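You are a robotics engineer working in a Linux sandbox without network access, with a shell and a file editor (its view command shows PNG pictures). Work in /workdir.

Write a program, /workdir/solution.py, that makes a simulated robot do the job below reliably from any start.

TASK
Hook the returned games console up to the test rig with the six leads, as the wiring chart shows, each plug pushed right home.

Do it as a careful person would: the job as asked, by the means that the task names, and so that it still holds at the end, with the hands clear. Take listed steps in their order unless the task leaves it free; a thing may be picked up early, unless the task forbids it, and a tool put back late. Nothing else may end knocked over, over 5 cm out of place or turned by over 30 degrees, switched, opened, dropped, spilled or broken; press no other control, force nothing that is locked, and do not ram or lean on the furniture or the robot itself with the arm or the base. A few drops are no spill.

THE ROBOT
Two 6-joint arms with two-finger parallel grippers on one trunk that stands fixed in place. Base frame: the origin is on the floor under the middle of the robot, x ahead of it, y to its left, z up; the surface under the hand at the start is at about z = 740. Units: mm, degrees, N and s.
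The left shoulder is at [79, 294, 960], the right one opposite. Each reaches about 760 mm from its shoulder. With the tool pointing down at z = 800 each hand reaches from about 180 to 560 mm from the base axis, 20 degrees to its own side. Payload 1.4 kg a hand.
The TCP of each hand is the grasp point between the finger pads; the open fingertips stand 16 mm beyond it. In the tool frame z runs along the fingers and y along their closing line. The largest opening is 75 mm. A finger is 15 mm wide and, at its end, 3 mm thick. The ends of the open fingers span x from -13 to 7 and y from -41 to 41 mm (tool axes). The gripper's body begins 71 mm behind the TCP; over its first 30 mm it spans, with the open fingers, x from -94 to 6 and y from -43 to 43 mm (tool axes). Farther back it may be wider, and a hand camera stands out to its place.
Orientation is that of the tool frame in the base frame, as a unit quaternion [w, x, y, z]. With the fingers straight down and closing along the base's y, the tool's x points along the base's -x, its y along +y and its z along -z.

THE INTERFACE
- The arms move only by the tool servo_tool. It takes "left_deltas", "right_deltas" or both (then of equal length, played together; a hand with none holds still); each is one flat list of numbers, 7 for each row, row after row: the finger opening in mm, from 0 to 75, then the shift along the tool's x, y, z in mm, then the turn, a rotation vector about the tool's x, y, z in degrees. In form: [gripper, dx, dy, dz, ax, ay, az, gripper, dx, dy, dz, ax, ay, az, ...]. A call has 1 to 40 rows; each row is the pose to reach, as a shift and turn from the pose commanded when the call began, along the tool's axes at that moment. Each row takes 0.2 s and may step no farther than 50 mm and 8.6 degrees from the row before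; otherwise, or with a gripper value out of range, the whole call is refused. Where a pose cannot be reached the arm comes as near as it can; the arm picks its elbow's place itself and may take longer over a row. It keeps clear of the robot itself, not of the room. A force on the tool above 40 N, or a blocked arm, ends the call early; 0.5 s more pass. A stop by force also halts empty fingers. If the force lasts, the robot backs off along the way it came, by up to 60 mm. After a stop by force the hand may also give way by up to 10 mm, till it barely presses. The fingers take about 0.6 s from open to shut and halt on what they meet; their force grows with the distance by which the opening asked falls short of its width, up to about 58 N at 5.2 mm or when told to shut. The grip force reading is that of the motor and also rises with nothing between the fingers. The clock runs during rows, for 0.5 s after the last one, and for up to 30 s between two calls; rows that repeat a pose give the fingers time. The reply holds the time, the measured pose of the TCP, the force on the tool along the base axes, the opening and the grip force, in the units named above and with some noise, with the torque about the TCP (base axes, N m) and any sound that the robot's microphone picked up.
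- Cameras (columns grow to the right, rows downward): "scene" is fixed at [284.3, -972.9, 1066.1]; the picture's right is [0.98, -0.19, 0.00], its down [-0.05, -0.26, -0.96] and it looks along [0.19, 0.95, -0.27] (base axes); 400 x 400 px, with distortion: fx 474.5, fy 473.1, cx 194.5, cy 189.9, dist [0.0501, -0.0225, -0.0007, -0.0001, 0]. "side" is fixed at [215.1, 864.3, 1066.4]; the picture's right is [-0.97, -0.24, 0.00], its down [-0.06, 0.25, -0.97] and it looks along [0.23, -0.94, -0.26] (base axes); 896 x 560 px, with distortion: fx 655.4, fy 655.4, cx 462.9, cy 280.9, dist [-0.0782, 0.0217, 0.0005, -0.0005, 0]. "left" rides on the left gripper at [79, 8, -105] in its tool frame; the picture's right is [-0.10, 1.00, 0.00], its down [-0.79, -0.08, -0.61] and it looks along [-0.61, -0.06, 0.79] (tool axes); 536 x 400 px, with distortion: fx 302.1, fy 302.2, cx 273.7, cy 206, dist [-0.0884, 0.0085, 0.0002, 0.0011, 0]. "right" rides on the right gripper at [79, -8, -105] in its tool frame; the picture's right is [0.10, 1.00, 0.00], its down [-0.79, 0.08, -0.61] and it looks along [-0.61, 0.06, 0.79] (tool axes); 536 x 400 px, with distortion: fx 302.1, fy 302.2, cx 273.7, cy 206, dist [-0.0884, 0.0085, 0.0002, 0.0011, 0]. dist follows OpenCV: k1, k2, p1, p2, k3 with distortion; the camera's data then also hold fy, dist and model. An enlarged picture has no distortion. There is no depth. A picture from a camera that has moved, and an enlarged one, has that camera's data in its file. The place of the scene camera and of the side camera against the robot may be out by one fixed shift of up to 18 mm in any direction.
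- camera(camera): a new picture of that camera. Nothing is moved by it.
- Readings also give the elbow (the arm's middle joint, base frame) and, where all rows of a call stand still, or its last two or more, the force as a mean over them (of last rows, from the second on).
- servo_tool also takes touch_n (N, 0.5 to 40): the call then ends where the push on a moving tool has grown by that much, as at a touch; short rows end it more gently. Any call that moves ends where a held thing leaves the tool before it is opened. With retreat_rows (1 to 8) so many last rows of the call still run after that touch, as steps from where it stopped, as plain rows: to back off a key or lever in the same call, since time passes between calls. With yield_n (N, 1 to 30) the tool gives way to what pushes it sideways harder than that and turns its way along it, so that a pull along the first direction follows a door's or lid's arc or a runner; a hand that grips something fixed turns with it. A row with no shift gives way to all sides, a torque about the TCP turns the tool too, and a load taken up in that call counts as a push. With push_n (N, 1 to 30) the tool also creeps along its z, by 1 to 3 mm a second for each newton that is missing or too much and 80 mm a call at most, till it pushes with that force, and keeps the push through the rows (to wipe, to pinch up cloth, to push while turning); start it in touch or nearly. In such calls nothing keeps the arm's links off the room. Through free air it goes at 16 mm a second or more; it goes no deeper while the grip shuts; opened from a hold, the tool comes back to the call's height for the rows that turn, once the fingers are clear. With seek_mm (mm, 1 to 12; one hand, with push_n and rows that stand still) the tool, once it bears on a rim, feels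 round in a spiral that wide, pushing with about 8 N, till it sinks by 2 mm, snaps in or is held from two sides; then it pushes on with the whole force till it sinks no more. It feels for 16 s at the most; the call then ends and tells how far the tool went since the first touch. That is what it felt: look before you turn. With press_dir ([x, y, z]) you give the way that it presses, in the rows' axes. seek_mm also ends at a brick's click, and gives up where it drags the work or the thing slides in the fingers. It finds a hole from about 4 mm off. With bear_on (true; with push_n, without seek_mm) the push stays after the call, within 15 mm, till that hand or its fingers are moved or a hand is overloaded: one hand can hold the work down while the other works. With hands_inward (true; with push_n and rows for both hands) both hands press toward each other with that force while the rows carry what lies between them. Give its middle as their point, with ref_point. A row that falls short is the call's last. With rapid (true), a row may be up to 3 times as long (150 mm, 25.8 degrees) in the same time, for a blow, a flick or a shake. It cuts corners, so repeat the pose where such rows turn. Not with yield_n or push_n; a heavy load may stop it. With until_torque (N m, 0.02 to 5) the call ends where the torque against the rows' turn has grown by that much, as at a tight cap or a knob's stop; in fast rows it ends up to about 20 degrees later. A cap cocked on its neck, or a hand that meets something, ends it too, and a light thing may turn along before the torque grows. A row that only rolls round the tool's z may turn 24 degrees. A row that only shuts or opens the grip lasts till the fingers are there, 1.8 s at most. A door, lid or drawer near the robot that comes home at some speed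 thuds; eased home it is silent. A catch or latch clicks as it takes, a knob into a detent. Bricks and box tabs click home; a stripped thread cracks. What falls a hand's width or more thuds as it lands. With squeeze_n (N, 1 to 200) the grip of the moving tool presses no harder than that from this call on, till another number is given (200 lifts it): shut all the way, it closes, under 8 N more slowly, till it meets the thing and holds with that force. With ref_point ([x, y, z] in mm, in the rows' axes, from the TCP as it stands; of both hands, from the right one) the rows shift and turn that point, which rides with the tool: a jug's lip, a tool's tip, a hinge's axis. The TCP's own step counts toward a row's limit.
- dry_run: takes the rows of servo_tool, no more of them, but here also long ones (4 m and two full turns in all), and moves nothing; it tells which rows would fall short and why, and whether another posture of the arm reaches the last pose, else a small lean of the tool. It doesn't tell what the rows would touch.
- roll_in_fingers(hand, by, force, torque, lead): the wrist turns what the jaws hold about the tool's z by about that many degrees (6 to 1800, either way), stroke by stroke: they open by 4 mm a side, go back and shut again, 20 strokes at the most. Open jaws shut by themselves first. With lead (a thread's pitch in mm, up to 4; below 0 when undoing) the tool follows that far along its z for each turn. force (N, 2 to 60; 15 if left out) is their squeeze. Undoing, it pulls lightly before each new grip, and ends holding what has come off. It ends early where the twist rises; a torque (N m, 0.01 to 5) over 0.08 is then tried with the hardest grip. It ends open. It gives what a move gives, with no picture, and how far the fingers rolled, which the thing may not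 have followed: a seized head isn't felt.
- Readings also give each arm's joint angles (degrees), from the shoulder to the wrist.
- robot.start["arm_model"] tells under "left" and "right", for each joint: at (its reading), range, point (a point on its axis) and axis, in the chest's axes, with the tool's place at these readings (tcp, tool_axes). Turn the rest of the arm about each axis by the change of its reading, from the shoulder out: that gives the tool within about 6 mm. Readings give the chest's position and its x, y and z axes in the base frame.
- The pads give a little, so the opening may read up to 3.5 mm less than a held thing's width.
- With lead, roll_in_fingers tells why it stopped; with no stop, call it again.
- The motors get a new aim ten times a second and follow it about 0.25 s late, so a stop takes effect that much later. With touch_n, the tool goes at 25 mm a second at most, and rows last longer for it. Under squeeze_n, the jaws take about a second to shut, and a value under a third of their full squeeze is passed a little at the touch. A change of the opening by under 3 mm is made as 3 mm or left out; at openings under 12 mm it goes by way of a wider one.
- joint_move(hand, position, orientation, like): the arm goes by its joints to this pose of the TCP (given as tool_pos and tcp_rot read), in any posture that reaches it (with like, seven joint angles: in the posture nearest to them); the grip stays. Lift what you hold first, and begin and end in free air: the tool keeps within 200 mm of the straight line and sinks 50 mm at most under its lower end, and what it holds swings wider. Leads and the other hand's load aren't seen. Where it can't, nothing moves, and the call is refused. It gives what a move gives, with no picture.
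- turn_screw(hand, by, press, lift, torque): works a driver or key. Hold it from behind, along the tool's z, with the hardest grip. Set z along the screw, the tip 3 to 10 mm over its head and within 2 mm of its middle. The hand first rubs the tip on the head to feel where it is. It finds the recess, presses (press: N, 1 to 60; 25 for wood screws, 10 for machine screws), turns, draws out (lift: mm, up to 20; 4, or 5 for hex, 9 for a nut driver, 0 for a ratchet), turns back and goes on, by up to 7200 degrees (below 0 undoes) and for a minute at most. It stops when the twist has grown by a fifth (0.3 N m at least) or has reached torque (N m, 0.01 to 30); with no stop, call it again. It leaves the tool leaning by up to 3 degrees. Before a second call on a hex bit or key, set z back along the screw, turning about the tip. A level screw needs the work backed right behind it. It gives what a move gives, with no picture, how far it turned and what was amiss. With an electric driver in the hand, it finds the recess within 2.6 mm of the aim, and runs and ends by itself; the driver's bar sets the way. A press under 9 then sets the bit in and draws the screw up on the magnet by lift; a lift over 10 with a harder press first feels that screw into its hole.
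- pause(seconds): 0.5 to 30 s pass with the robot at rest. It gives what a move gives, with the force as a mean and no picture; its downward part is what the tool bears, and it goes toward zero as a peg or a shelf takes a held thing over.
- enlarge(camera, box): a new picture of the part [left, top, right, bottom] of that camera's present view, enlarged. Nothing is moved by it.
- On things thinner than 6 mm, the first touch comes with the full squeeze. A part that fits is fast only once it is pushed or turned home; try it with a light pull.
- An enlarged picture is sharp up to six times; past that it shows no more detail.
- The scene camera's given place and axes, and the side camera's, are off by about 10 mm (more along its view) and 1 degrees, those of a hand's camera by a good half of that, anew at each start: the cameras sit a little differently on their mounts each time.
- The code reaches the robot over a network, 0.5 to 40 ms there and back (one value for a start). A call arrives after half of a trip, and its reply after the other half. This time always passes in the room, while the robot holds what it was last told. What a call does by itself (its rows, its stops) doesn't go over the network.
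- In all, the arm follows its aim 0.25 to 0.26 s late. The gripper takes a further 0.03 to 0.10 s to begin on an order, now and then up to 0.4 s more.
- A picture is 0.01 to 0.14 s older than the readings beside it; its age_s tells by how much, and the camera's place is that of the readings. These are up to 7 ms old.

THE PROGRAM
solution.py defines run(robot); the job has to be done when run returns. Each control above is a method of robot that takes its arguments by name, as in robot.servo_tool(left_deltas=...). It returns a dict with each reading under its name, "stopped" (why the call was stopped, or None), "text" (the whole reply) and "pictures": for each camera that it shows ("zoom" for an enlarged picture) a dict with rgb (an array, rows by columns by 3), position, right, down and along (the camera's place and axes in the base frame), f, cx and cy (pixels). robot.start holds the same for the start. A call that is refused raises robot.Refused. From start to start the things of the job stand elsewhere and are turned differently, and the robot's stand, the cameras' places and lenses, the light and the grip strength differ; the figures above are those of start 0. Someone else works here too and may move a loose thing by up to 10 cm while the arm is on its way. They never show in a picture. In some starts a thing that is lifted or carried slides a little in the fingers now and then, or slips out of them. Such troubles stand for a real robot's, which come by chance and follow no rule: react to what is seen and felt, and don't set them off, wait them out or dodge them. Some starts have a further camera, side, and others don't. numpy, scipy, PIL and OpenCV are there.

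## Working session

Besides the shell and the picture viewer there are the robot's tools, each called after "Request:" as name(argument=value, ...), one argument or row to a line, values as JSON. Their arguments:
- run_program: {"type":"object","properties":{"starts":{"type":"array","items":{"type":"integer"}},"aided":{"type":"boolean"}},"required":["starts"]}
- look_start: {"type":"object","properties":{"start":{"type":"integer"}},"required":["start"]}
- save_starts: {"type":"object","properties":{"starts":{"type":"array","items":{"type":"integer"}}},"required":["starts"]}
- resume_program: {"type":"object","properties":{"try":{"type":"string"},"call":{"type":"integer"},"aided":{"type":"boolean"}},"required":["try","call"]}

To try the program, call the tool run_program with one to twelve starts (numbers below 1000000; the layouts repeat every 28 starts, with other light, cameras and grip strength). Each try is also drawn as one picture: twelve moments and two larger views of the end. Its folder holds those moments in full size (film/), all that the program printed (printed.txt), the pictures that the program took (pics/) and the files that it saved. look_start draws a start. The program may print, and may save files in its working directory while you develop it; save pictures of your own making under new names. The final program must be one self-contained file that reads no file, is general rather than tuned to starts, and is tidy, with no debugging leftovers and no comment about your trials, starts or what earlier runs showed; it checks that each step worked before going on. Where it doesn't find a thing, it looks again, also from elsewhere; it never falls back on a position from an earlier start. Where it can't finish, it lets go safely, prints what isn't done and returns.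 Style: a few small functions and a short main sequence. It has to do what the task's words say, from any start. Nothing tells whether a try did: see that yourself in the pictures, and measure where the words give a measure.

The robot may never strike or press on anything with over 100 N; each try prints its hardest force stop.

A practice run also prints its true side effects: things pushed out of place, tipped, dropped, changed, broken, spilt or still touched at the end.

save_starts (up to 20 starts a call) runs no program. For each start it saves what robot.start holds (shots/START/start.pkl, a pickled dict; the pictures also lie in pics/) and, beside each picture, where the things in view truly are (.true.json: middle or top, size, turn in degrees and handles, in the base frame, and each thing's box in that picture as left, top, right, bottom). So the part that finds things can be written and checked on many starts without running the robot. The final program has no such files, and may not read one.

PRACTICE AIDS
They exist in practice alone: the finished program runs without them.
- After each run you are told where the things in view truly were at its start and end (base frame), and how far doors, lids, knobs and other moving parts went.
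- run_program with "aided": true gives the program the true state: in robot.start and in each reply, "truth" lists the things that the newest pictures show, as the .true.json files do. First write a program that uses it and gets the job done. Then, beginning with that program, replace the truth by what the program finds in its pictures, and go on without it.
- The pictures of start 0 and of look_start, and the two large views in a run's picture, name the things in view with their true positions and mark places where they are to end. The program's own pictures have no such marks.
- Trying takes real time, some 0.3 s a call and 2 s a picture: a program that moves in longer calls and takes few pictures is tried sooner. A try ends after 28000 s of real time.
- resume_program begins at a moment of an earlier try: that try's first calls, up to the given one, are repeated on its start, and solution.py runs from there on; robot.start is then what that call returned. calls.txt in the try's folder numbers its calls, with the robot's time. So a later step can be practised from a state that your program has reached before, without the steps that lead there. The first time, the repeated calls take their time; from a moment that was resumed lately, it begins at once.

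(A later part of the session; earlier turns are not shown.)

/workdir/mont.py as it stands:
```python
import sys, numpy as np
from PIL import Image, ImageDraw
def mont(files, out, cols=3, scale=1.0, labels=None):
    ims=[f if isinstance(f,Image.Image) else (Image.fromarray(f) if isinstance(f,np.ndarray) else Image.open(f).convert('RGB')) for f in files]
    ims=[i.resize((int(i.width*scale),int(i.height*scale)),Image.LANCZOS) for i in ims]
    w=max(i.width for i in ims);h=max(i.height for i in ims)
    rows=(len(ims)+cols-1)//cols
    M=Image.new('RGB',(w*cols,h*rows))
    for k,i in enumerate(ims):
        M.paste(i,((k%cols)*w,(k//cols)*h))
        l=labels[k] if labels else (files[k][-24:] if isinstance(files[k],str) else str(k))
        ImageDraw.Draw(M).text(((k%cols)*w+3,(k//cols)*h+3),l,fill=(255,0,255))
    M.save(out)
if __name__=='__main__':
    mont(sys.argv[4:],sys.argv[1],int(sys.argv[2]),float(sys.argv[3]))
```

View /workdir/tmp/a.png

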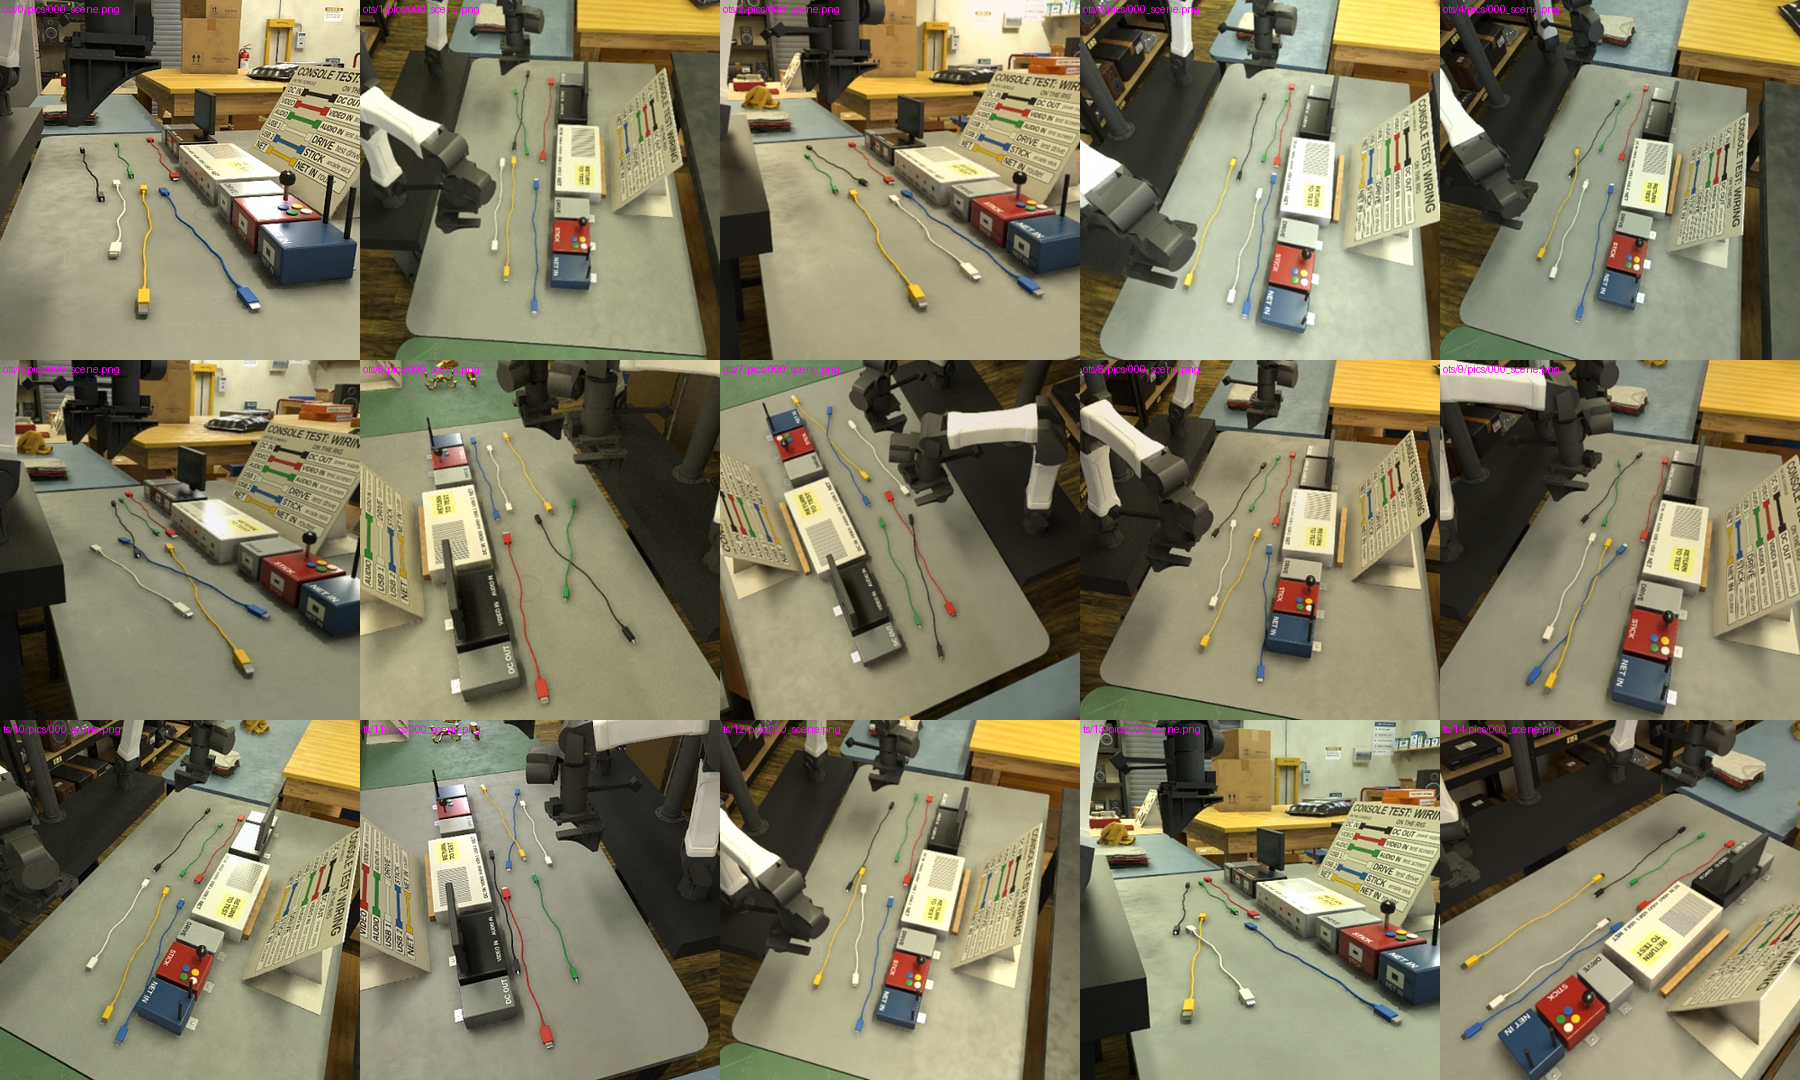

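View /workdir/tmp/b.png

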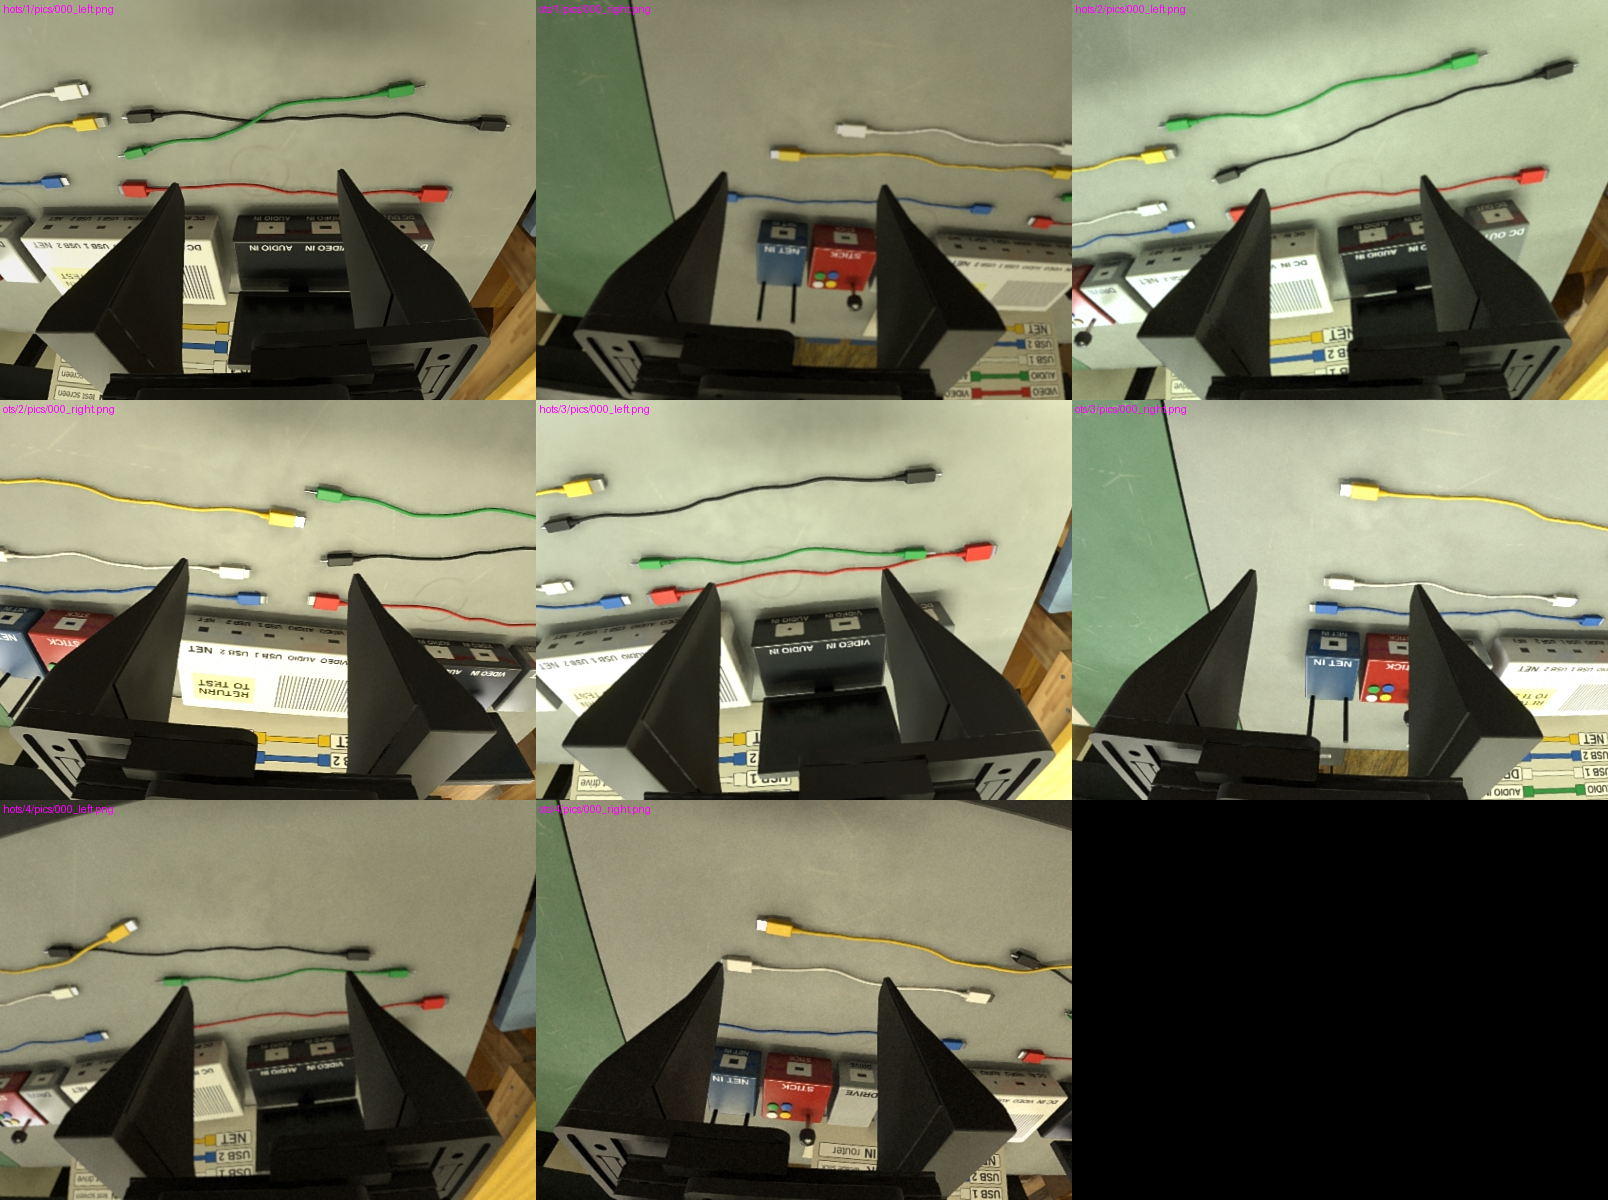

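```bash
cd /workdir; python3 -c "
import json,glob,pickle
names=set()
for i in range(28):
    T={}
    for c in ['scene','side','left','right']:
        for t in json.load(open(f'shots/{i}/pics/000_{c}.true.json'))['things']:
            names.add(t['name']); T[(t['name'],tuple(t['centre']))]=t
    s=pickle.load(open(f'shots/{i}/start.pkl','rb'))
    print(i, s['left_tool_pos'], s['right_tool_pos'], list(s['pictures']), s['pictures']['scene']['position'], s['pictures']['side']['position'],s['pictures']['side']['rgb'].shape,s['pictures']['scene']['rgb'].shape,s['pictures']['left']['rgb'].shape,s['pictures']['left']['f'], s['chest position'])
    if i<6:
      for k,t in T.items():
        if 'lead' not in k[0]: print('   ',t['name'],t['centre'],t.get('size'),t.get('yaw'),t.get('tilt'))
print(names)
"; python3 mont.py tmp/a.png 2 1 $(for i in 1 2 3 5 6 7; do echo shots/$i/pics/000_side.png; done)
```

```text
0 [336.5, 205.2, 981.7] [275.8, -442.6, 979.3] ['scene', 'right', 'left', 'side'] [ 284.3 -972.9 1066.1] [ 215.1  864.3 1066.4] (560, 896, 3) (400, 400, 3) (400, 536, 3) 302.1 [-0.1, 0.1, 960.0]
    black plug [279.0, 305.0, 746.0] [13.0, 13.0, 52.0] 5.0 90
    black plug [314.0, -110.0, 746.0] [13.0, 13.0, 52.0] -175.0 90
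    red plug [499.0, 419.0, 746.0] [21.0, 12.0, 53.0] -1.0 90
    red plug [495.0, 4.0, 746.0] [21.0, 12.0, 53.0] 179.0 90
    green plug [384.0, 370.0, 746.0] [12.0, 12.0, 52.0] 1.0 90
    green plug [393.0, 34.0, 746.0] [12.0, 12.0, 52.0] -179.0 90
    white plug [354.0, -26.0, 745.0] [17.0, 10.0, 51.0] 1.0 90
    white plug [327.0, -351.0, 745.0] [17.0, 10.0, 51.0] 169.0 90
    blue plug [451.0, -99.0, 745.0] [17.0, 10.0, 51.0] 4.0 90
    blue plug [483.0, -515.0, 745.0] [17.0, 10.0, 51.0] -176.0 90
1 [337.0, 203.1, 981.6] [276.6, -442.8, 1017.9] ['scene', 'right', 'left', 'side'] [ 513.2 -973.6 1883. ] [  -6.1  752.  1274.3] (560, 896, 3) (400, 400, 3) (400, 536, 3) 302.1 [0.1, -0.1, 959.8]
    black plug [398.0, 453.0, 746.0] [13.0, 13.0, 52.0] -3.0 90
    black plug [380.0, 36.0, 746.0] [13.0, 13.0, 52.0] -180.0 90
    red plug [500.0, 409.0, 746.0] [21.0, 12.0, 53.0] -2.0 90
    red plug [487.0, -6.0, 746.0] [21.0, 12.0, 53.0] 178.0 90
    green plug [358.0, 338.0, 746.0] [12.0, 12.0, 52.0] 10.0 90
    green plug [429.0, 11.0, 746.0] [12.0, 12.0, 52.0] -168.0 90
    white plug [345.0, -47.0, 745.0] [17.0, 10.0, 51.0] 3.0 90
    white plug [359.0, -374.0, 745.0] [17.0, 10.0, 51.0] -177.0 90
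    blue plug [471.0, -134.0, 745.0] [17.0, 10.0, 51.0] 3.0 90
    blue plug [494.0, -550.0, 745.0] [17.0, 10.0, 51.0] -177.0 90
2 [310.1, 120.9, 982.2] [310.5, -125.8, 981.9] ['scene', 'right', 'left', 'side'] [ 118.8 -995.6 1087.2] [ -23.9  745.6 1087.1] (560, 896, 3) (400, 400, 3) (400, 536, 3) 302.1 [0.3, -0.0, 960.1]
    black plug [348.0, 375.0, 746.0] [13.0, 13.0, 52.0] 9.0 90
    black plug [413.0, -38.0, 746.0] [13.0, 13.0, 52.0] -171.0 90
    red plug [495.0, 373.0, 746.0] [21.0, 12.0, 53.0] -2.0 90
    red plug [480.0, -42.0, 746.0] [21.0, 12.0, 53.0] 178.0 90
    green plug [323.0, 265.0, 746.0] [12.0, 12.0, 52.0] 6.0 90
    green plug [334.0, -70.0, 746.0] [12.0, 12.0, 52.0] 176.0 90
    white plug [445.0, -174.0, 745.0] [17.0, 10.0, 51.0] 0.0 90
    white plug [445.0, -501.0, 745.0] [17.0, 10.0, 51.0] -180.0 90
    blue plug [486.0, -150.0, 745.0] [17.0, 10.0, 51.0] 3.0 90
    blue plug [505.0, -567.0, 745.0] [17.0, 10.0, 51.0] -177.0 90
3 [341.0, 265.6, 981.5] [293.5, -412.5, 981.0] ['scene', 'right', 'left', 'side'] [ 581.7 -596.6 1612.1] [ 132.7  897.9 1136. ] (560, 896, 3) (400, 400, 3) (400, 536, 3) 302.1 [0.1, -0.0, 959.8]
    black plug [358.0, 402.0, 746.0] [13.0, 13.0, 52.0] 1.0 90
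    black plug [362.0, -16.0, 746.0] [13.0, 13.0, 52.0] -179.0 90
    red plug [460.0, 490.0, 746.0] [21.0, 12.0, 53.0] 2.0 90
    red plug [478.0, 76.0, 746.0] [21.0, 12.0, 53.0] -178.0 90
    green plug [454.0, 409.0, 746.0] [12.0, 12.0, 52.0] -4.0 90
    green plug [427.0, 74.0, 746.0] [12.0, 12.0, 52.0] 176.0 90
    white plug [445.0, -74.0, 745.0] [17.0, 10.0, 51.0] 0.0 90
    white plug [445.0, -401.0, 745.0] [17.0, 10.0, 51.0] -180.0 90
    blue plug [479.0, -3.0, 745.0] [17.0, 10.0, 51.0] 2.0 90
    blue plug [492.0, -420.0, 745.0] [17.0, 10.0, 51.0] -178.0 90
4 [249.7, 109.3, 1017.9] [248.9, -479.6, 979.6] ['scene', 'right', 'left', 'side'] [ 619.5 -740.7 1675.5] [   40.5 -1011.6  1154. ] (560, 896, 3) (400, 400, 3) (400, 536, 3) 302.1 [0.2, -0.0, 959.9]
    black plug [385.0, 223.0, 746.0] [13.0, 13.0, 52.0] -10.0 90
    black plug [312.0, -188.0, 746.0] [13.0, 13.0, 52.0] 170.0 90
    red plug [491.0, 348.0, 746.0] [21.0, 12.0, 53.0] -2.0 90
    red plug [478.0, -67.0, 746.0] [21.0, 12.0, 53.0] 178.0 90
    green plug [425.0, 287.0, 746.0] [12.0, 12.0, 52.0] -7.0 90
    green plug [386.0, -47.0, 746.0] [12.0, 12.0, 52.0] 173.0 90
    white plug [378.0, -225.0, 745.0] [17.0, 10.0, 51.0] 0.0 90
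    white plug [379.0, -552.0, 745.0] [17.0, 10.0, 51.0] -180.0 90
    blue plug [473.0, -221.0, 745.0] [17.0, 10.0, 51.0] 3.0 90
    blue plug [494.0, -638.0, 745.0] [17.0, 10.0, 51.0] -177.0 90
5 [266.1, 58.5, 982.5] [296.9, -149.9, 981.5] ['scene', 'right', 'left', 'side'] [ 104.8 -995.9 1116.3] [  69.2  701.9 1166.7] (560, 896, 3) (400, 400, 3) (400, 536, 3) 302.1 [0.0, 0.0, 959.8]
    black plug [409.0, 234.0, 746.0] [13.0, 13.0, 52.0] -7.0 90
    black plug [356.0, -180.0, 746.0] [13.0, 13.0, 52.0] 171.0 90
    red plug [490.0, 331.0, 746.0] [21.0, 12.0, 53.0] -2.0 90
    red plug [478.0, -84.0, 746.0] [21.0, 12.0, 53.0] 178.0 90
    green plug [445.0, 270.0, 746.0] [12.0, 12.0, 52.0] 0.0 90
    green plug [445.0, -66.0, 746.0] [12.0, 12.0, 52.0] -180.0 90
    white plug [276.0, -120.0, 745.0] [17.0, 10.0, 51.0] 14.0 90
    white plug [353.0, -438.0, 745.0] [17.0, 10.0, 51.0] -166.0 90
    blue plug [350.0, -93.0, 746.0] [17.0, 10.0, 51.0] 14.0 86
    blue plug [471.0, -490.0, 745.0] [17.0, 10.0, 51.0] -163.0 90
6 [256.9, 97.4, 1019.4] [304.8, -134.9, 982.2] ['scene', 'right', 'left', 'side'] [ 576.4  702.1 1494.9] [ 225.6 -966.3 1194.1] (560, 896, 3) (400, 400, 3) (400, 536, 3) 302.1 [0.1, 0.0, 959.9]
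7 [298.1, 149.7, 981.5] [314.1, -115.3, 981.9] ['scene', 'right', 'left', 'side'] [ 664.6  721.4 2029. ] [ 276.6 -995.8 1072.1] (560, 896, 3) (400, 400, 3) (400, 536, 3) 302.1 [-0.0, -0.0, 960.1]
8 [354.3, 225.8, 982.4] [275.3, -441.0, 977.7] ['scene', 'right', 'left', 'side'] [  644.2 -1120.   1705. ] [ 161.5  799.1 1259.1] (560, 896, 3) (400, 400, 3) (400, 536, 3) 302.1 [-0.0, 0.2, 960.0]
9 [257.6, 98.3, 1031.1] [306.7, -127.2, 981.8] ['scene', 'right', 'left', 'side'] [ 605.5 -745.5 1513.7] [ 104.4 -861.3 1234.9] (560, 896, 3) (400, 400, 3) (400, 536, 3) 302.1 [0.0, 0.1, 960.0]
10 [340.0, 203.1, 982.0] [286.3, -425.9, 980.1] ['scene', 'right', 'left', 'side'] [ 739.4 -730.7 1506.8] [ 272.1  895.8 1190.9] (560, 896, 3) (400, 400, 3) (400, 536, 3) 302.1 [0.1, 0.3, 959.9]
11 [289.6, 169.5, 981.4] [290.1, -422.5, 980.8] ['scene', 'right', 'left', 'side'] [ 555.9  788.8 1500. ] [ -125.6 -1569.3  1307.5] (560, 896, 3) (400, 400, 3) (400, 536, 3) 302.1 [0.0, 0.1, 959.8]
12 [337.0, 204.6, 981.8] [281.2, -434.8, 999.4] ['scene', 'right', 'left', 'side'] [ 688.9 -831.9 1940.5] [ 165.1 1113.6 1427.6] (560, 896, 3) (400, 400, 3) (400, 536, 3) 302.1 [-0.1, -0.1, 960.1]
13 [320.7, 278.7, 981.0] [268.4, -43.5, 982.3] ['scene', 'right', 'left', 'side'] [ 128.  -862.7 1073.2] [  67.3  815.4 1214.8] (560, 896, 3) (400, 400, 3) (400, 536, 3) 302.1 [0.2, -0.2, 960.0]
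14 [353.3, 239.5, 982.2] [280.7, -434.9, 979.0] ['scene', 'right', 'left', 'side'] [ 939.2 -565.2 1546.1] [ -694.2 -1719.2  1816.2] (560, 896, 3) (400, 400, 3) (400, 536, 3) 302.1 [0.0, -0.1, 960.0]
15 [303.7, 136.4, 981.9] [272.8, -446.8, 978.2] ['scene', 'right', 'left', 'side'] [ 534.7 -670.7 1662.5] [  -50.5 -1257.8  1122.2] (560, 896, 3) (400, 400, 3) (400, 536, 3) 302.1 [-0.1, 0.1, 960.1]
16 [247.7, 112.5, 1023.0] [276.7, -442.0, 980.0] ['scene', 'right', 'left', 'side'] [ 191.8 -951.  1123.1] [ -14.4  745.8 1141.7] (560, 896, 3) (400, 400, 3) (400, 536, 3) 302.1 [-0.1, -0.0, 959.8]
17 [264.1, 73.6, 981.6] [247.6, -479.4, 979.6] ['scene', 'right', 'left', 'side'] [ 346.8 -737.4 1651. ] [-356.8 2431.8 1776.4] (560, 896, 3) (400, 400, 3) (400, 536, 3) 302.1 [-0.1, 0.1, 960.1]
18 [318.0, 232.2, 1019.6] [270.3, -24.7, 1006.8] ['scene', 'right', 'left', 'side'] [ 112.  -807.2 1086.5] [  23.7  902.8 1085.8] (560, 896, 3) (400, 400, 3) (400, 536, 3) 302.1 [0.2, -0.2, 959.9]
19 [310.8, 125.0, 982.0] [296.9, -148.4, 980.9] ['scene', 'right', 'left', 'side'] [ -58.6 -863.1 1177.3] [ -426.2 -1430.6  1521.7] (560, 896, 3) (400, 400, 3) (400, 536, 3) 302.1 [-0.1, 0.0, 960.0]
20 [265.2, 62.1, 1009.1] [323.8, -225.1, 981.7] ['scene', 'right', 'left', 'side'] [ 101.5 -984.9 1163.9] [ -167.2 -1658.9  1352.7] (560, 896, 3) (400, 400, 3) (400, 536, 3) 302.1 [0.1, 0.0, 960.1]
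21 [320.8, 234.0, 1010.2] [294.2, -415.2, 979.7] ['scene', 'right', 'left', 'side'] [ 738.6  462.2 1697.2] [   53.1 -1207.1  1180.7] (560, 896, 3) (400, 400, 3) (400, 536, 3) 302.1 [0.1, 0.1, 960.1]
22 [269.7, 50.7, 982.2] [273.6, -188.6, 1031.0] ['scene', 'right', 'left', 'side'] [  217.1 -1031.7  1095.9] [ -500.9 -1401.6  1533.4] (560, 896, 3) (400, 400, 3) (400, 536, 3) 302.1 [0.0, 0.1, 960.0]
23 [326.6, 218.5, 981.6] [311.3, -122.9, 982.3] ['scene', 'right', 'left', 'side'] [ 220.3 -985.  1082.6] [ 300.6  851.  1161.8] (560, 896, 3) (400, 400, 3) (400, 536, 3) 302.1 [-0.1, 0.1, 959.9]
24 [287.7, 168.7, 981.2] [280.4, -433.1, 978.0] ['scene', 'right', 'left', 'side'] [ 571.8 -592.4 1681.9] [  -80.9 -1178.7  1234.8] (560, 896, 3) (400, 400, 3) (400, 536, 3) 302.1 [0.1, 0.1, 960.1]
25 [313.2, 113.1, 981.9] [249.6, -478.8, 981.6] ['scene', 'right', 'left', 'side'] [ 656.8 -631.2 1690.1] [ 211.3 -994.6 1178.2] (560, 896, 3) (400, 400, 3) (400, 536, 3) 302.1 [-0.0, 0.0, 959.9]
26 [253.3, 99.6, 1020.8] [291.9, -161.6, 981.6] ['scene', 'right', 'left', 'side'] [  275.5 -1008.9  1150.3] [ 235.1  804.8 1076.9] (560, 896, 3) (400, 400, 3) (400, 536, 3) 302.1 [-0.1, -0.1, 960.0]
27 [297.6, 149.3, 1025.9] [279.3, -438.1, 1012.9] ['scene', 'right', 'left', 'side'] [ 121.4 -956.1 1115.9] [ -104.9 -1655.6  1263.1] (560, 896, 3) (400, 400, 3) (400, 536, 3) 302.1 [-0.0, 0.1, 960.0]
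{'yellow lead', 'blue lead', 'black plug', 'green plug', 'white lead', 'red plug', 'white plug', 'green lead', 'blue plug', 'red lead', 'black lead'}
```

View /workdir/tmp/a.png

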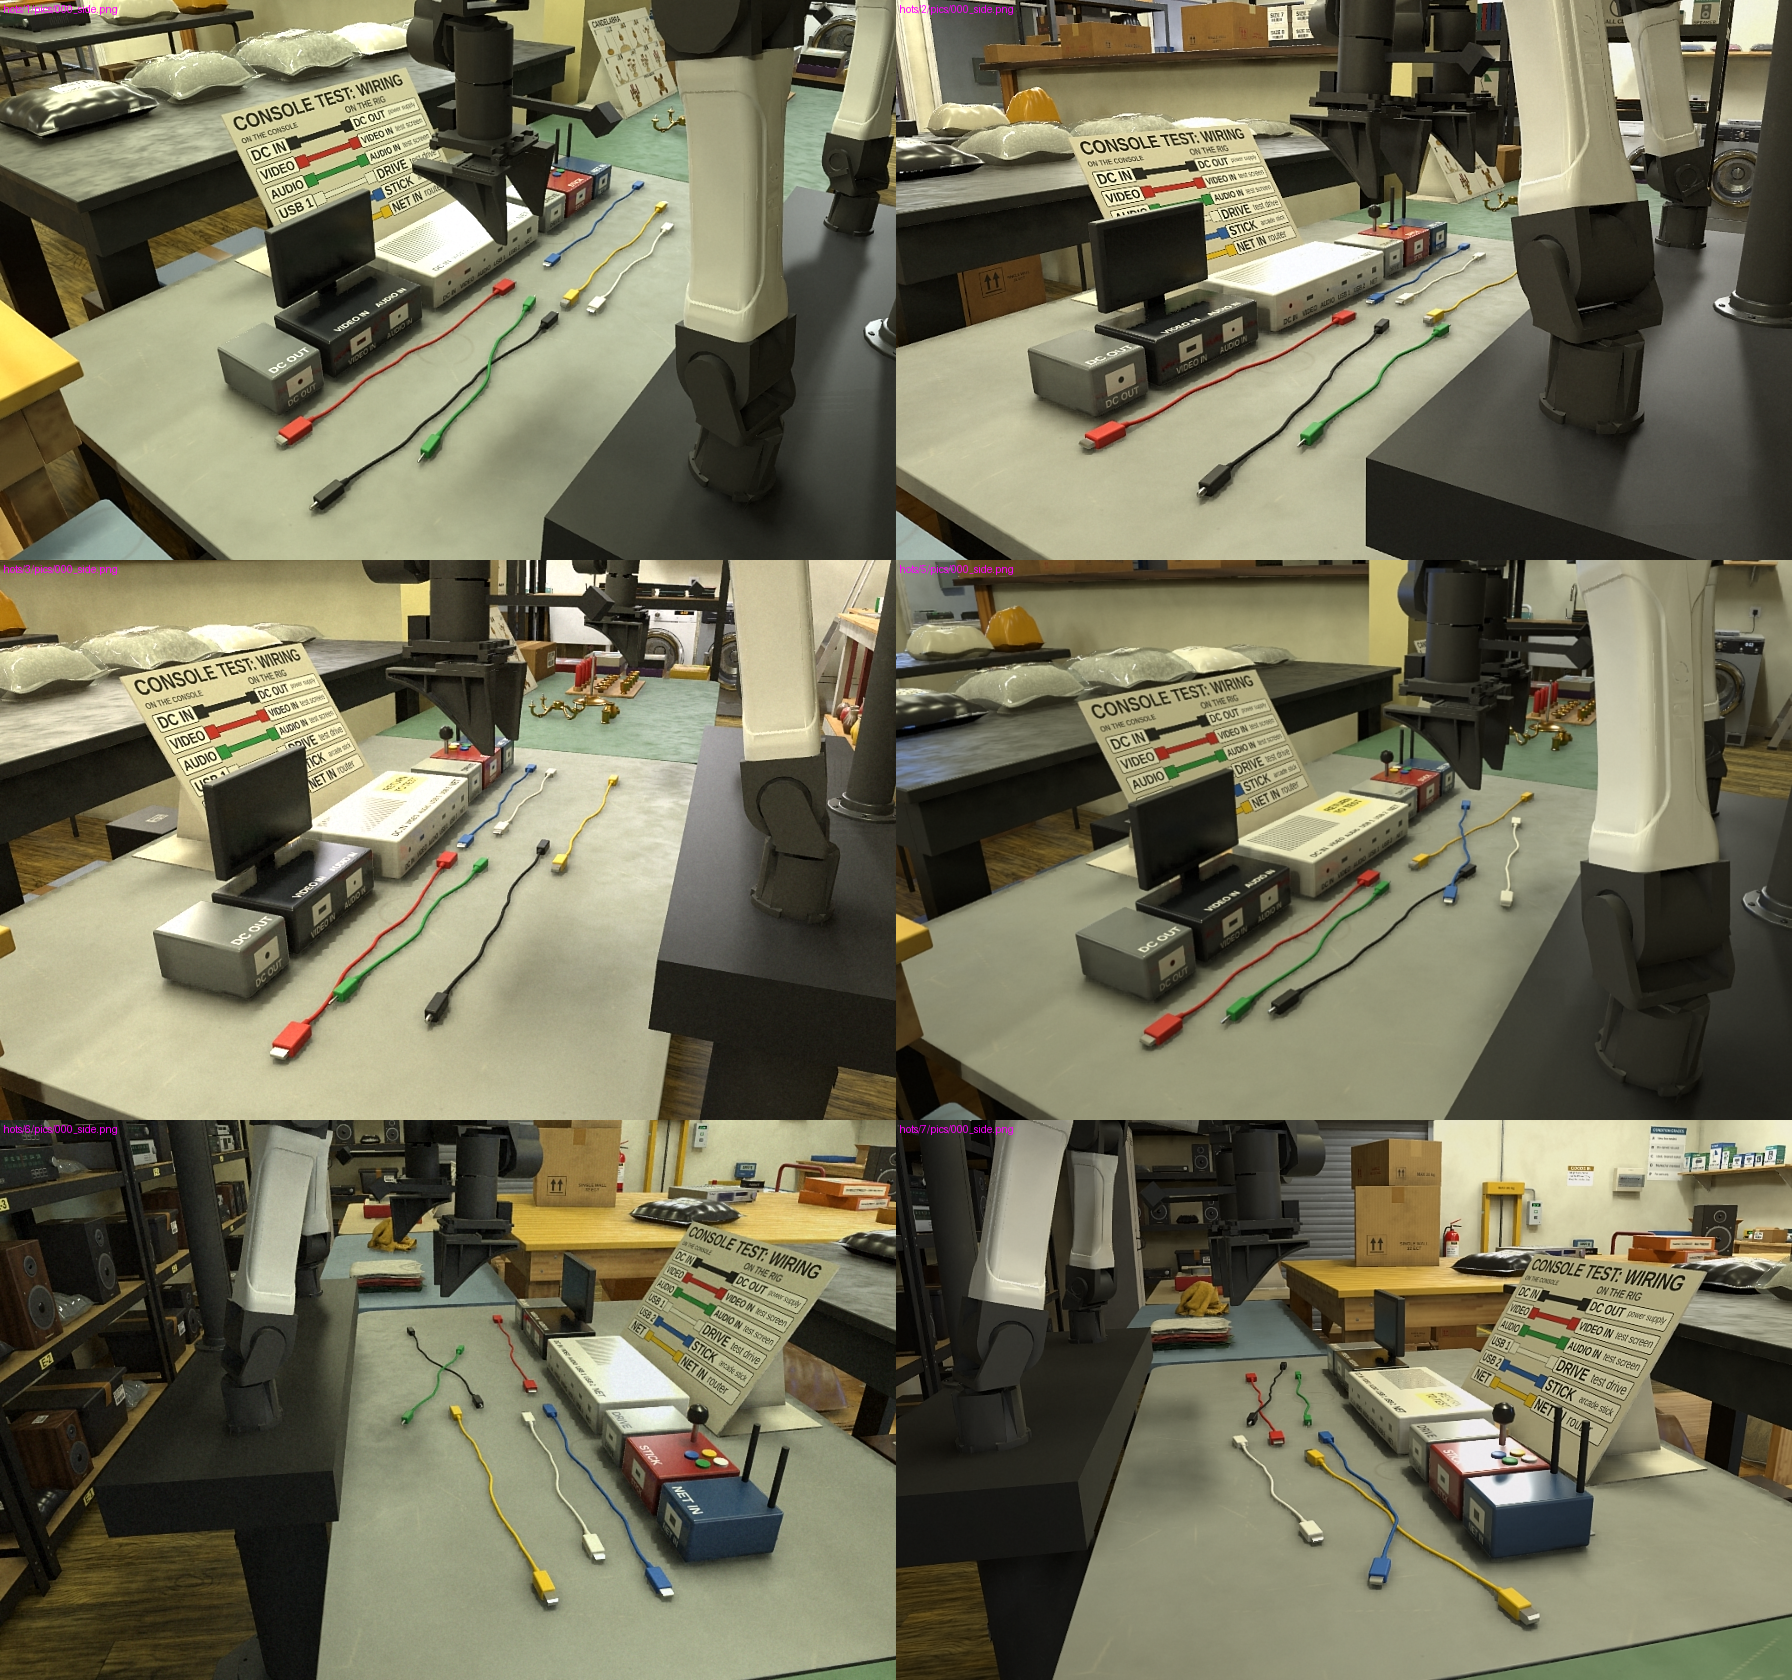

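```bash
cd /workdir; cat > base.py <<'EOF'
import time, pickle, math
import numpy as np, cv2
from scipy.spatial.transform import Rotation as Rot
np.set_printoptions(precision=1, suppress=True, linewidth=160)
def Rq(q): return Rot.from_quat([q[1],q[2],q[3],q[0]]).as_matrix()
def rv(v): return Rot.from_rotvec(np.radians(v)).as_matrix()
def lg(R): return np.degrees(Rot.from_matrix(R).as_rotvec())
DOWN=np.diag([-1.,1,-1])
def ori(yaw=0,pitch=0,roll=0):
    return rv([0,0,yaw])@rv([0,-pitch,0])@rv([roll,0,0])@DOWN
LOG=[]
class Arm:
    def __init__(s,robot,side):
        s.robot=robot; s.side=side; s.upd(robot.start); s.cp=s.p.copy(); s.cR=s.R.copy(); s.g=75
    def upd(s,r):
        s.r=r; s.p=np.array(r[s.side+'_tool_pos']); s.R=Rq(r[s.side+'_tcp_rot']); s.F=np.array(r[s.side+'_wrist_force']); s.w=r[s.side+'_width']
    def go(s,p=None,R=None,g=None,step=40,hold=1,**kw):
        p=s.cp if p is None else np.array(p,float); R=s.cR if R is None else R
        if g is not None: s.g=g
        d=s.cR.T@(p-s.cp); a=lg(s.cR.T@R)
        n=max(1,int(np.ceil(max(np.linalg.norm(d)/step,np.linalg.norm(a)/8))))
        rows=[]
        for k in list(range(1,n+1))+[n]*hold: rows+=[s.g,*(d*k/n),*(a*k/n)]
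        r=s.robot.servo_tool(**{s.side+'_deltas':[float(x) for x in rows]},**kw)
        s.cp=p.copy(); s.cR=R.copy(); s.upd(r)
        print(s.side,'t',r['time'],'cmd',p,'err',s.p-p,'rot',lg(s.R@R.T),'F',s.F,'w',s.w,r['stopped'],list(r['pictures']))
        return r
def snap(robot,cam,name,box=None):
    r=robot.camera(camera=cam) if box is None else robot.enlarge(camera=cam,box=box)
    pic=list(r['pictures'].values())[0]
    LOG.append((name,r))
    return pic
def dump():
    pickle.dump(LOG,open('log.pkl','wb'))
EOF
cat > e1.py <<'EOF'
def run(robot):
    import os; print(os.getcwd(), os.listdir('.'))
    L=Arm(robot,'left'); R=Arm(robot,'right')
    print(robot.start.get('truth'))
    r=L.go([400,280,860],ori())
    print(r['text']); print(r.keys())
    snap(robot,'left','a'); p=snap(robot,'left','b',[180,130,380,280]); print({k:(v if k!='rgb' else v.shape) for k,v in p.items()})
    print(LOG[-1][1]['text'])
    L.go([400,50,860],ori())
    snap(robot,'left','c'); snap(robot,'left','d',[180,130,380,280])
    L.go([420,30,820],ori(0,25))
    snap(robot,'left','c'); snap(robot,'left','d',[180,130,380,280])
    L.go([400,280,860],ori())
    R.go([400,-280,860],ori())
    snap(robot,'right','c'); snap(robot,'right','d',[180,130,380,280])
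    R.go([400,-70,860],ori())
    snap(robot,'right','c'); snap(robot,'right','d',[180,130,380,280]); snap(robot,'right','d',[200,20,340,160])
    snap(robot,'side','c'); snap(robot,'scene','c')
    dump()
EOF
cat base.py e1.py > solution.py
```

```text
(no output)
```

Request:
run_program(
  starts=[0],
  aided=true,
)

```text
start 0: the program ran to its end; ended at 11 s after 19 calls; force stops 0; side effects: none; picture: runs/003_start0/film.png
truly, at the start (base frame, mm): black lead middle [297.0, 97.0, 742.0]; black plug middle [279.0, 305.0, 746.0], turned 5.0 degrees; black plug middle [314.0, -110.0, 746.0], turned -175.0 degrees; red lead middle [497.0, 212.0, 742.0]; red plug middle [499.0, 419.0, 746.0], turned -1.0 degrees; red plug middle [495.0, 4.0, 746.0], turned 179.0 degrees; green lead middle [389.0, 202.0, 743.0]; green plug middle [384.0, 370.0, 746.0], turned 1.0 degrees; green plug middle [393.0, 34.0, 746.0], turned -179.0 degrees; white lead middle [349.0, -189.0, 742.0]; white plug middle [354.0, -26.0, 745.0], turned 1.0 degrees; white plug middle [327.0, -351.0, 745.0], turned 169.0 degrees; blue lead middle [467.0, -307.0, 742.0]; blue plug middle [451.0, -99.0, 745.0], turned 4.0 degrees; blue plug middle [483.0, -515.0, 745.0], turned -176.0 degrees; yellow lead middle [384.0, -291.0, 742.0]
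truly, at the end (base frame, mm): black lead middle [297.0, 97.0, 742.0]; black plug middle [279.0, 305.0, 746.0], turned 5.0 degrees; black plug middle [314.0, -110.0, 746.0], turned -175.0 degrees; red lead middle [497.0, 212.0, 742.0]; red plug middle [499.0, 419.0, 746.0], turned -1.0 degrees; red plug middle [495.0, 4.0, 746.0], turned 179.0 degrees; green lead middle [389.0, 202.0, 743.0]; green plug middle [384.0, 370.0, 746.0], turned 1.0 degrees; green plug middle [393.0, 34.0, 746.0], turned -179.0 degrees; white lead middle [349.0, -189.0, 742.0]; white plug middle [354.0, -26.0, 745.0], turned 1.0 degrees; white plug middle [327.0, -351.0, 745.0], turned 169.0 degrees; blue lead middle [467.0, -307.0, 742.0]; blue plug middle [451.0, -99.0, 745.0], turned 4.0 degrees; blue plug middle [483.0, -515.0, 745.0], turned -176.0 degrees; yellow lead middle [384.0, -291.0, 742.0]
yaw': 4.0, 'tilt': 90, 'foot_top_z': [740.0, 750.0]}, {'name': 'blue plug', 'centre': [483.0, -515.0, 745.0], 'size': [17.0, 10.0, 51.0], 'yaw': -176.0, 'tilt': 90, 'foot_top_z': [740.0, 750.0]}, {'name': 'yellow lead', 'centre': [384.0, -291.0, 742.0], 'corners': [[355.0, -476.0, 747.0], [355.0, -476.0, 747.0], [405.0, -105.0, 747.0], [405.0, -105.0, 747.0]], 'top_z': 747.0}]
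left t 1.6 cmd [400. 280. 860.] err [-1.2  0.7  3.1] rot [ 0.  -0.1  0.1] F [-2.2 -0.2  1.1] w 75.0 None []
time: 1.6
left_tool_pos: [398.8, 280.7, 863.1]
left_tcp_rot: [0.001, -0.001, 1.0, 0.0]
left_wrist_force: [-2.2, -0.2, 1.1]
left_wrist_torque: [-0.01, 0.03, 0.03]
left_width: 75.0
left_gripper_force: 0.0
left_joint angles: [2.9, 28.6, 0.0, 95.6, 55.7, 90.0, 3.0]
left_elbow: [206.0, 292.9, 1192.0]
right_tool_pos: [275.9, -442.5, 979.3]
right_tcp_rot: [-0.001, 0.001, 1.0, -0.004]
right_wrist_force: [-0.4, -0.2, 0.1]
right_wrist_torque: [0.01, 0.0, 0.01]
right_width: 75.0
right_gripper_force: 0.0
right_joint angles: [-28.5, 5.1, 0.0, 99.5, 75.2, 90.5, -28.4]
right_elbow: [98.0, -321.0, 1222.9]
left joints allow a turn about the tool's z of: [120.0, -120.0]
chest position: [-0.1, 0.1, 960.0]
chest axes: [[1.0, 0.0, 0.0], [0.0, 1.0, 0.0], [0.0, 0.0, 1.0]]
dict_keys(['stopped', 'text', 'time', 'left_tool_pos', 'left_tcp_rot', 'left_wrist_force', 'left_wrist_torque', 'left_width', 'left_gripper_force', 'left_joint angles', 'left_elbow', 'right_tool_pos', 'right_tcp_rot', 'right_wrist_force', 'right_wrist_torque', 'right_width', 'right_gripper_force', 'right_joint angles', 'right_elbow', "left joints allow a turn about the tool's z of", 'chest position', 'chest axes', 'truth', 'pictures'])
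{'position': array([319.1, 288.8, 967.5]), 'right': array([0.1, 1. , 0. ]), 'down': array([ 0.8, -0.1,  0.6]), 'along': array([ 0.6, -0.1, -0.8]), 'f': 784.9, 'cx': 251.3, 'cy': 200.4, 'age_s': 0.037, 'rgb': (396, 536, 3)}
2.60 times; it has an f, cx and cy of its own
left t 3.5 cmd [400.  50. 860.] err [-1.3  1.   4.4] rot [-0.6 -0.1 -0.3] F [-3.8  3.8 -0.4] w 75.0 None []
left t 5.0 cmd [420.  30. 820.] err [ 0.2  2.1 -5.2] rot [ 0.6  1.2 -0.2] F [ 3.4 -2.4 -0.6] w 75.0 None []
left t 7.2 cmd [400. 280. 860.] err [0.4 0.  1.2] rot [ 0.5 -0.7  0.3] F [-5.2 -0.6 -0.9] w 75.0 None []
right t 9.1 cmd [ 400. -280.  860.] err [-2.4 -2.5  1.7] rot [-0.1  0.   0. ] F [-6.1 -1.4 -1.4] w 75.0 None []
right t 11.0 cmd [400. -70. 860.] err [ 1.2 -1.1  2.9] rot [ 0.5 -0.5  0.1] F [-1.3 -1.1  0.3] w 75.0 None []
```

```bash
cd /workdir; ls -la runs/003_start0 runs/003_start0/pics; cat runs/003_start0/calls.txt | cut -c1-150; head -c 300 runs/003_start0/printed.txt; python3 mont.py tmp/a.png 3 1 $(ls runs/003_start0/pics/*.png | grep -v 000_ | head -12)
```

```text
runs/003_start0:
total 9756
drwxr-xr-x 4 agent agent    4096 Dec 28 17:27 .
drwxr-xr-x 3 agent agent    4096 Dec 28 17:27 ..
-rw-r--r-- 1 agent agent     331 Jan  1  1970 calls.txt
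drwxr-xr-x 2 agent agent    4096 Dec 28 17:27 film
-rw-r--r-- 1 agent agent  892522 Jan  1  1970 film.png
-rw-r--r-- 1 agent agent 9063249 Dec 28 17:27 log.pkl
drwxr-xr-x 2 agent agent    4096 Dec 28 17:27 pics
-rw-r--r-- 1 agent agent    4666 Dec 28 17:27 printed.txt
-rw-r--r-- 1 agent agent    2604 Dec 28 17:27 solution.py

runs/003_start0/pics:
total 5284
drwxr-xr-x 2 agent agent   4096 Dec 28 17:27 .
drwxr-xr-x 4 agent agent   4096 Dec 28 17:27 ..
-rw-r--r-- 1 agent agent    276 Jan  1  1970 000_left.json
-rw-r--r-- 1 agent agent 266140 Jan  1  1970 000_left.png
-rw-r--r-- 1 agent agent    274 Jan  1  1970 000_right.json
-rw-r--r-- 1 agent agent 297716 Jan  1  1970 000_right.png
-rw-r--r-- 1 agent agent    277 Jan  1  1970 000_scene.json
-rw-r--r-- 1 agent agent 247520 Jan  1  1970 000_scene.png
-rw-r--r-- 1 agent agent    273 Jan  1  1970 000_side.json
-rw-r--r-- 1 agent agent 676753 Jan  1  1970 000_side.png
-rw-r--r-- 1 agent agent    273 Jan  1  1970 002_left.json
-rw-r--r-- 1 agent agent 251222 Jan  1  1970 002_left.png
-rw-r--r-- 1 agent agent    196 Jan  1  1970 003_zoom.json
-rw-r--r-- 1 agent agent 222115 Jan  1  1970 003_zoom.png
-rw-r--r-- 1 agent agent    274 Jan  1  1970 005_left.json
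-rw-r--r-- 1 agent agent 264551 Jan  1  1970 005_left.png
-rw-r--r-- 1 agent agent    196 Jan  1  1970 006_zoom.json
-rw-r--r-- 1 agent agent 226025 Jan  1  1970 006_zoom.png
-rw-r--r-- 1 agent agent    273 Jan  1  1970 009_left.json
-rw-r--r-- 1 agent agent 267946 Jan  1  1970 009_left.png
-rw-r--r-- 1 agent agent    195 Jan  1  1970 010_zoom.json
-rw-r--r-- 1 agent agent 234868 Jan  1  1970 010_zoom.png
-rw-r--r-- 1 agent agent    274 Jan  1  1970 013_right.json
-rw-r--r-- 1 agent agent 301633 Jan  1  1970 013_right.png
-rw-r--r-- 1 agent agent    196 Jan  1  1970 014_zoom.json
-rw-r--r-- 1 agent agent 266541 Jan  1  1970 014_zoom.png
-rw-r--r-- 1 agent agent    272 Jan  1  1970 017_right.json
-rw-r--r-- 1 agent agent 303591 Jan  1  1970 017_right.png
-rw-r--r-- 1 agent agent    194 Jan  1  1970 018_zoom.json
-rw-r--r-- 1 agent agent 269541 Jan  1  1970 018_zoom.png
-rw-r--r-- 1 agent agent    194 Jan  1  1970 019_zoom.json
-rw-r--r-- 1 agent agent 266708 Jan  1  1970 019_zoom.png
-rw-r--r-- 1 agent agent    273 Jan  1  1970 020_side.json
-rw-r--r-- 1 agent agent 678946 Jan  1  1970 020_side.png
-rw-r--r-- 1 agent agent    277 Jan  1  1970 021_scene.json
-rw-r--r-- 1 agent agent 251724 Jan  1  1970 021_scene.png
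1 1.6 s servo_tool
2 1.6 s camera
3 1.6 s enlarge
4 3.5 s servo_tool
5 3.5 s camera
6 3.5 s enlarge
7 5.0 s servo_tool
8 5.0 s camera
9 5.1 s enlarge
10 7.2 s servo_tool
11 9.1 s servo_tool
12 9.1 s camera
13 9.1 s enlarge
14 11.0 s servo_tool
15 11.1 s camera
16 11.1 s enlarge
17 11.1 s enlarge
18 11.1 s camera
19 11.1 s camera
/workdir/runs/003_start0 ['.link', 'solution.py', 'printed.txt', 'pics']
[{'name': 'black lead', 'centre': [297.0, 97.0, 742.0], 'corners': [[281.0, 282.0, 746.0], [312.0, -87.0, 746.0], [312.0, -87.0, 746.0], [281.0, 282.0, 746.0]], 'top_z': 746.0}, {'name': 'black plug', 'centre': [279.0, 305.0, 7
```

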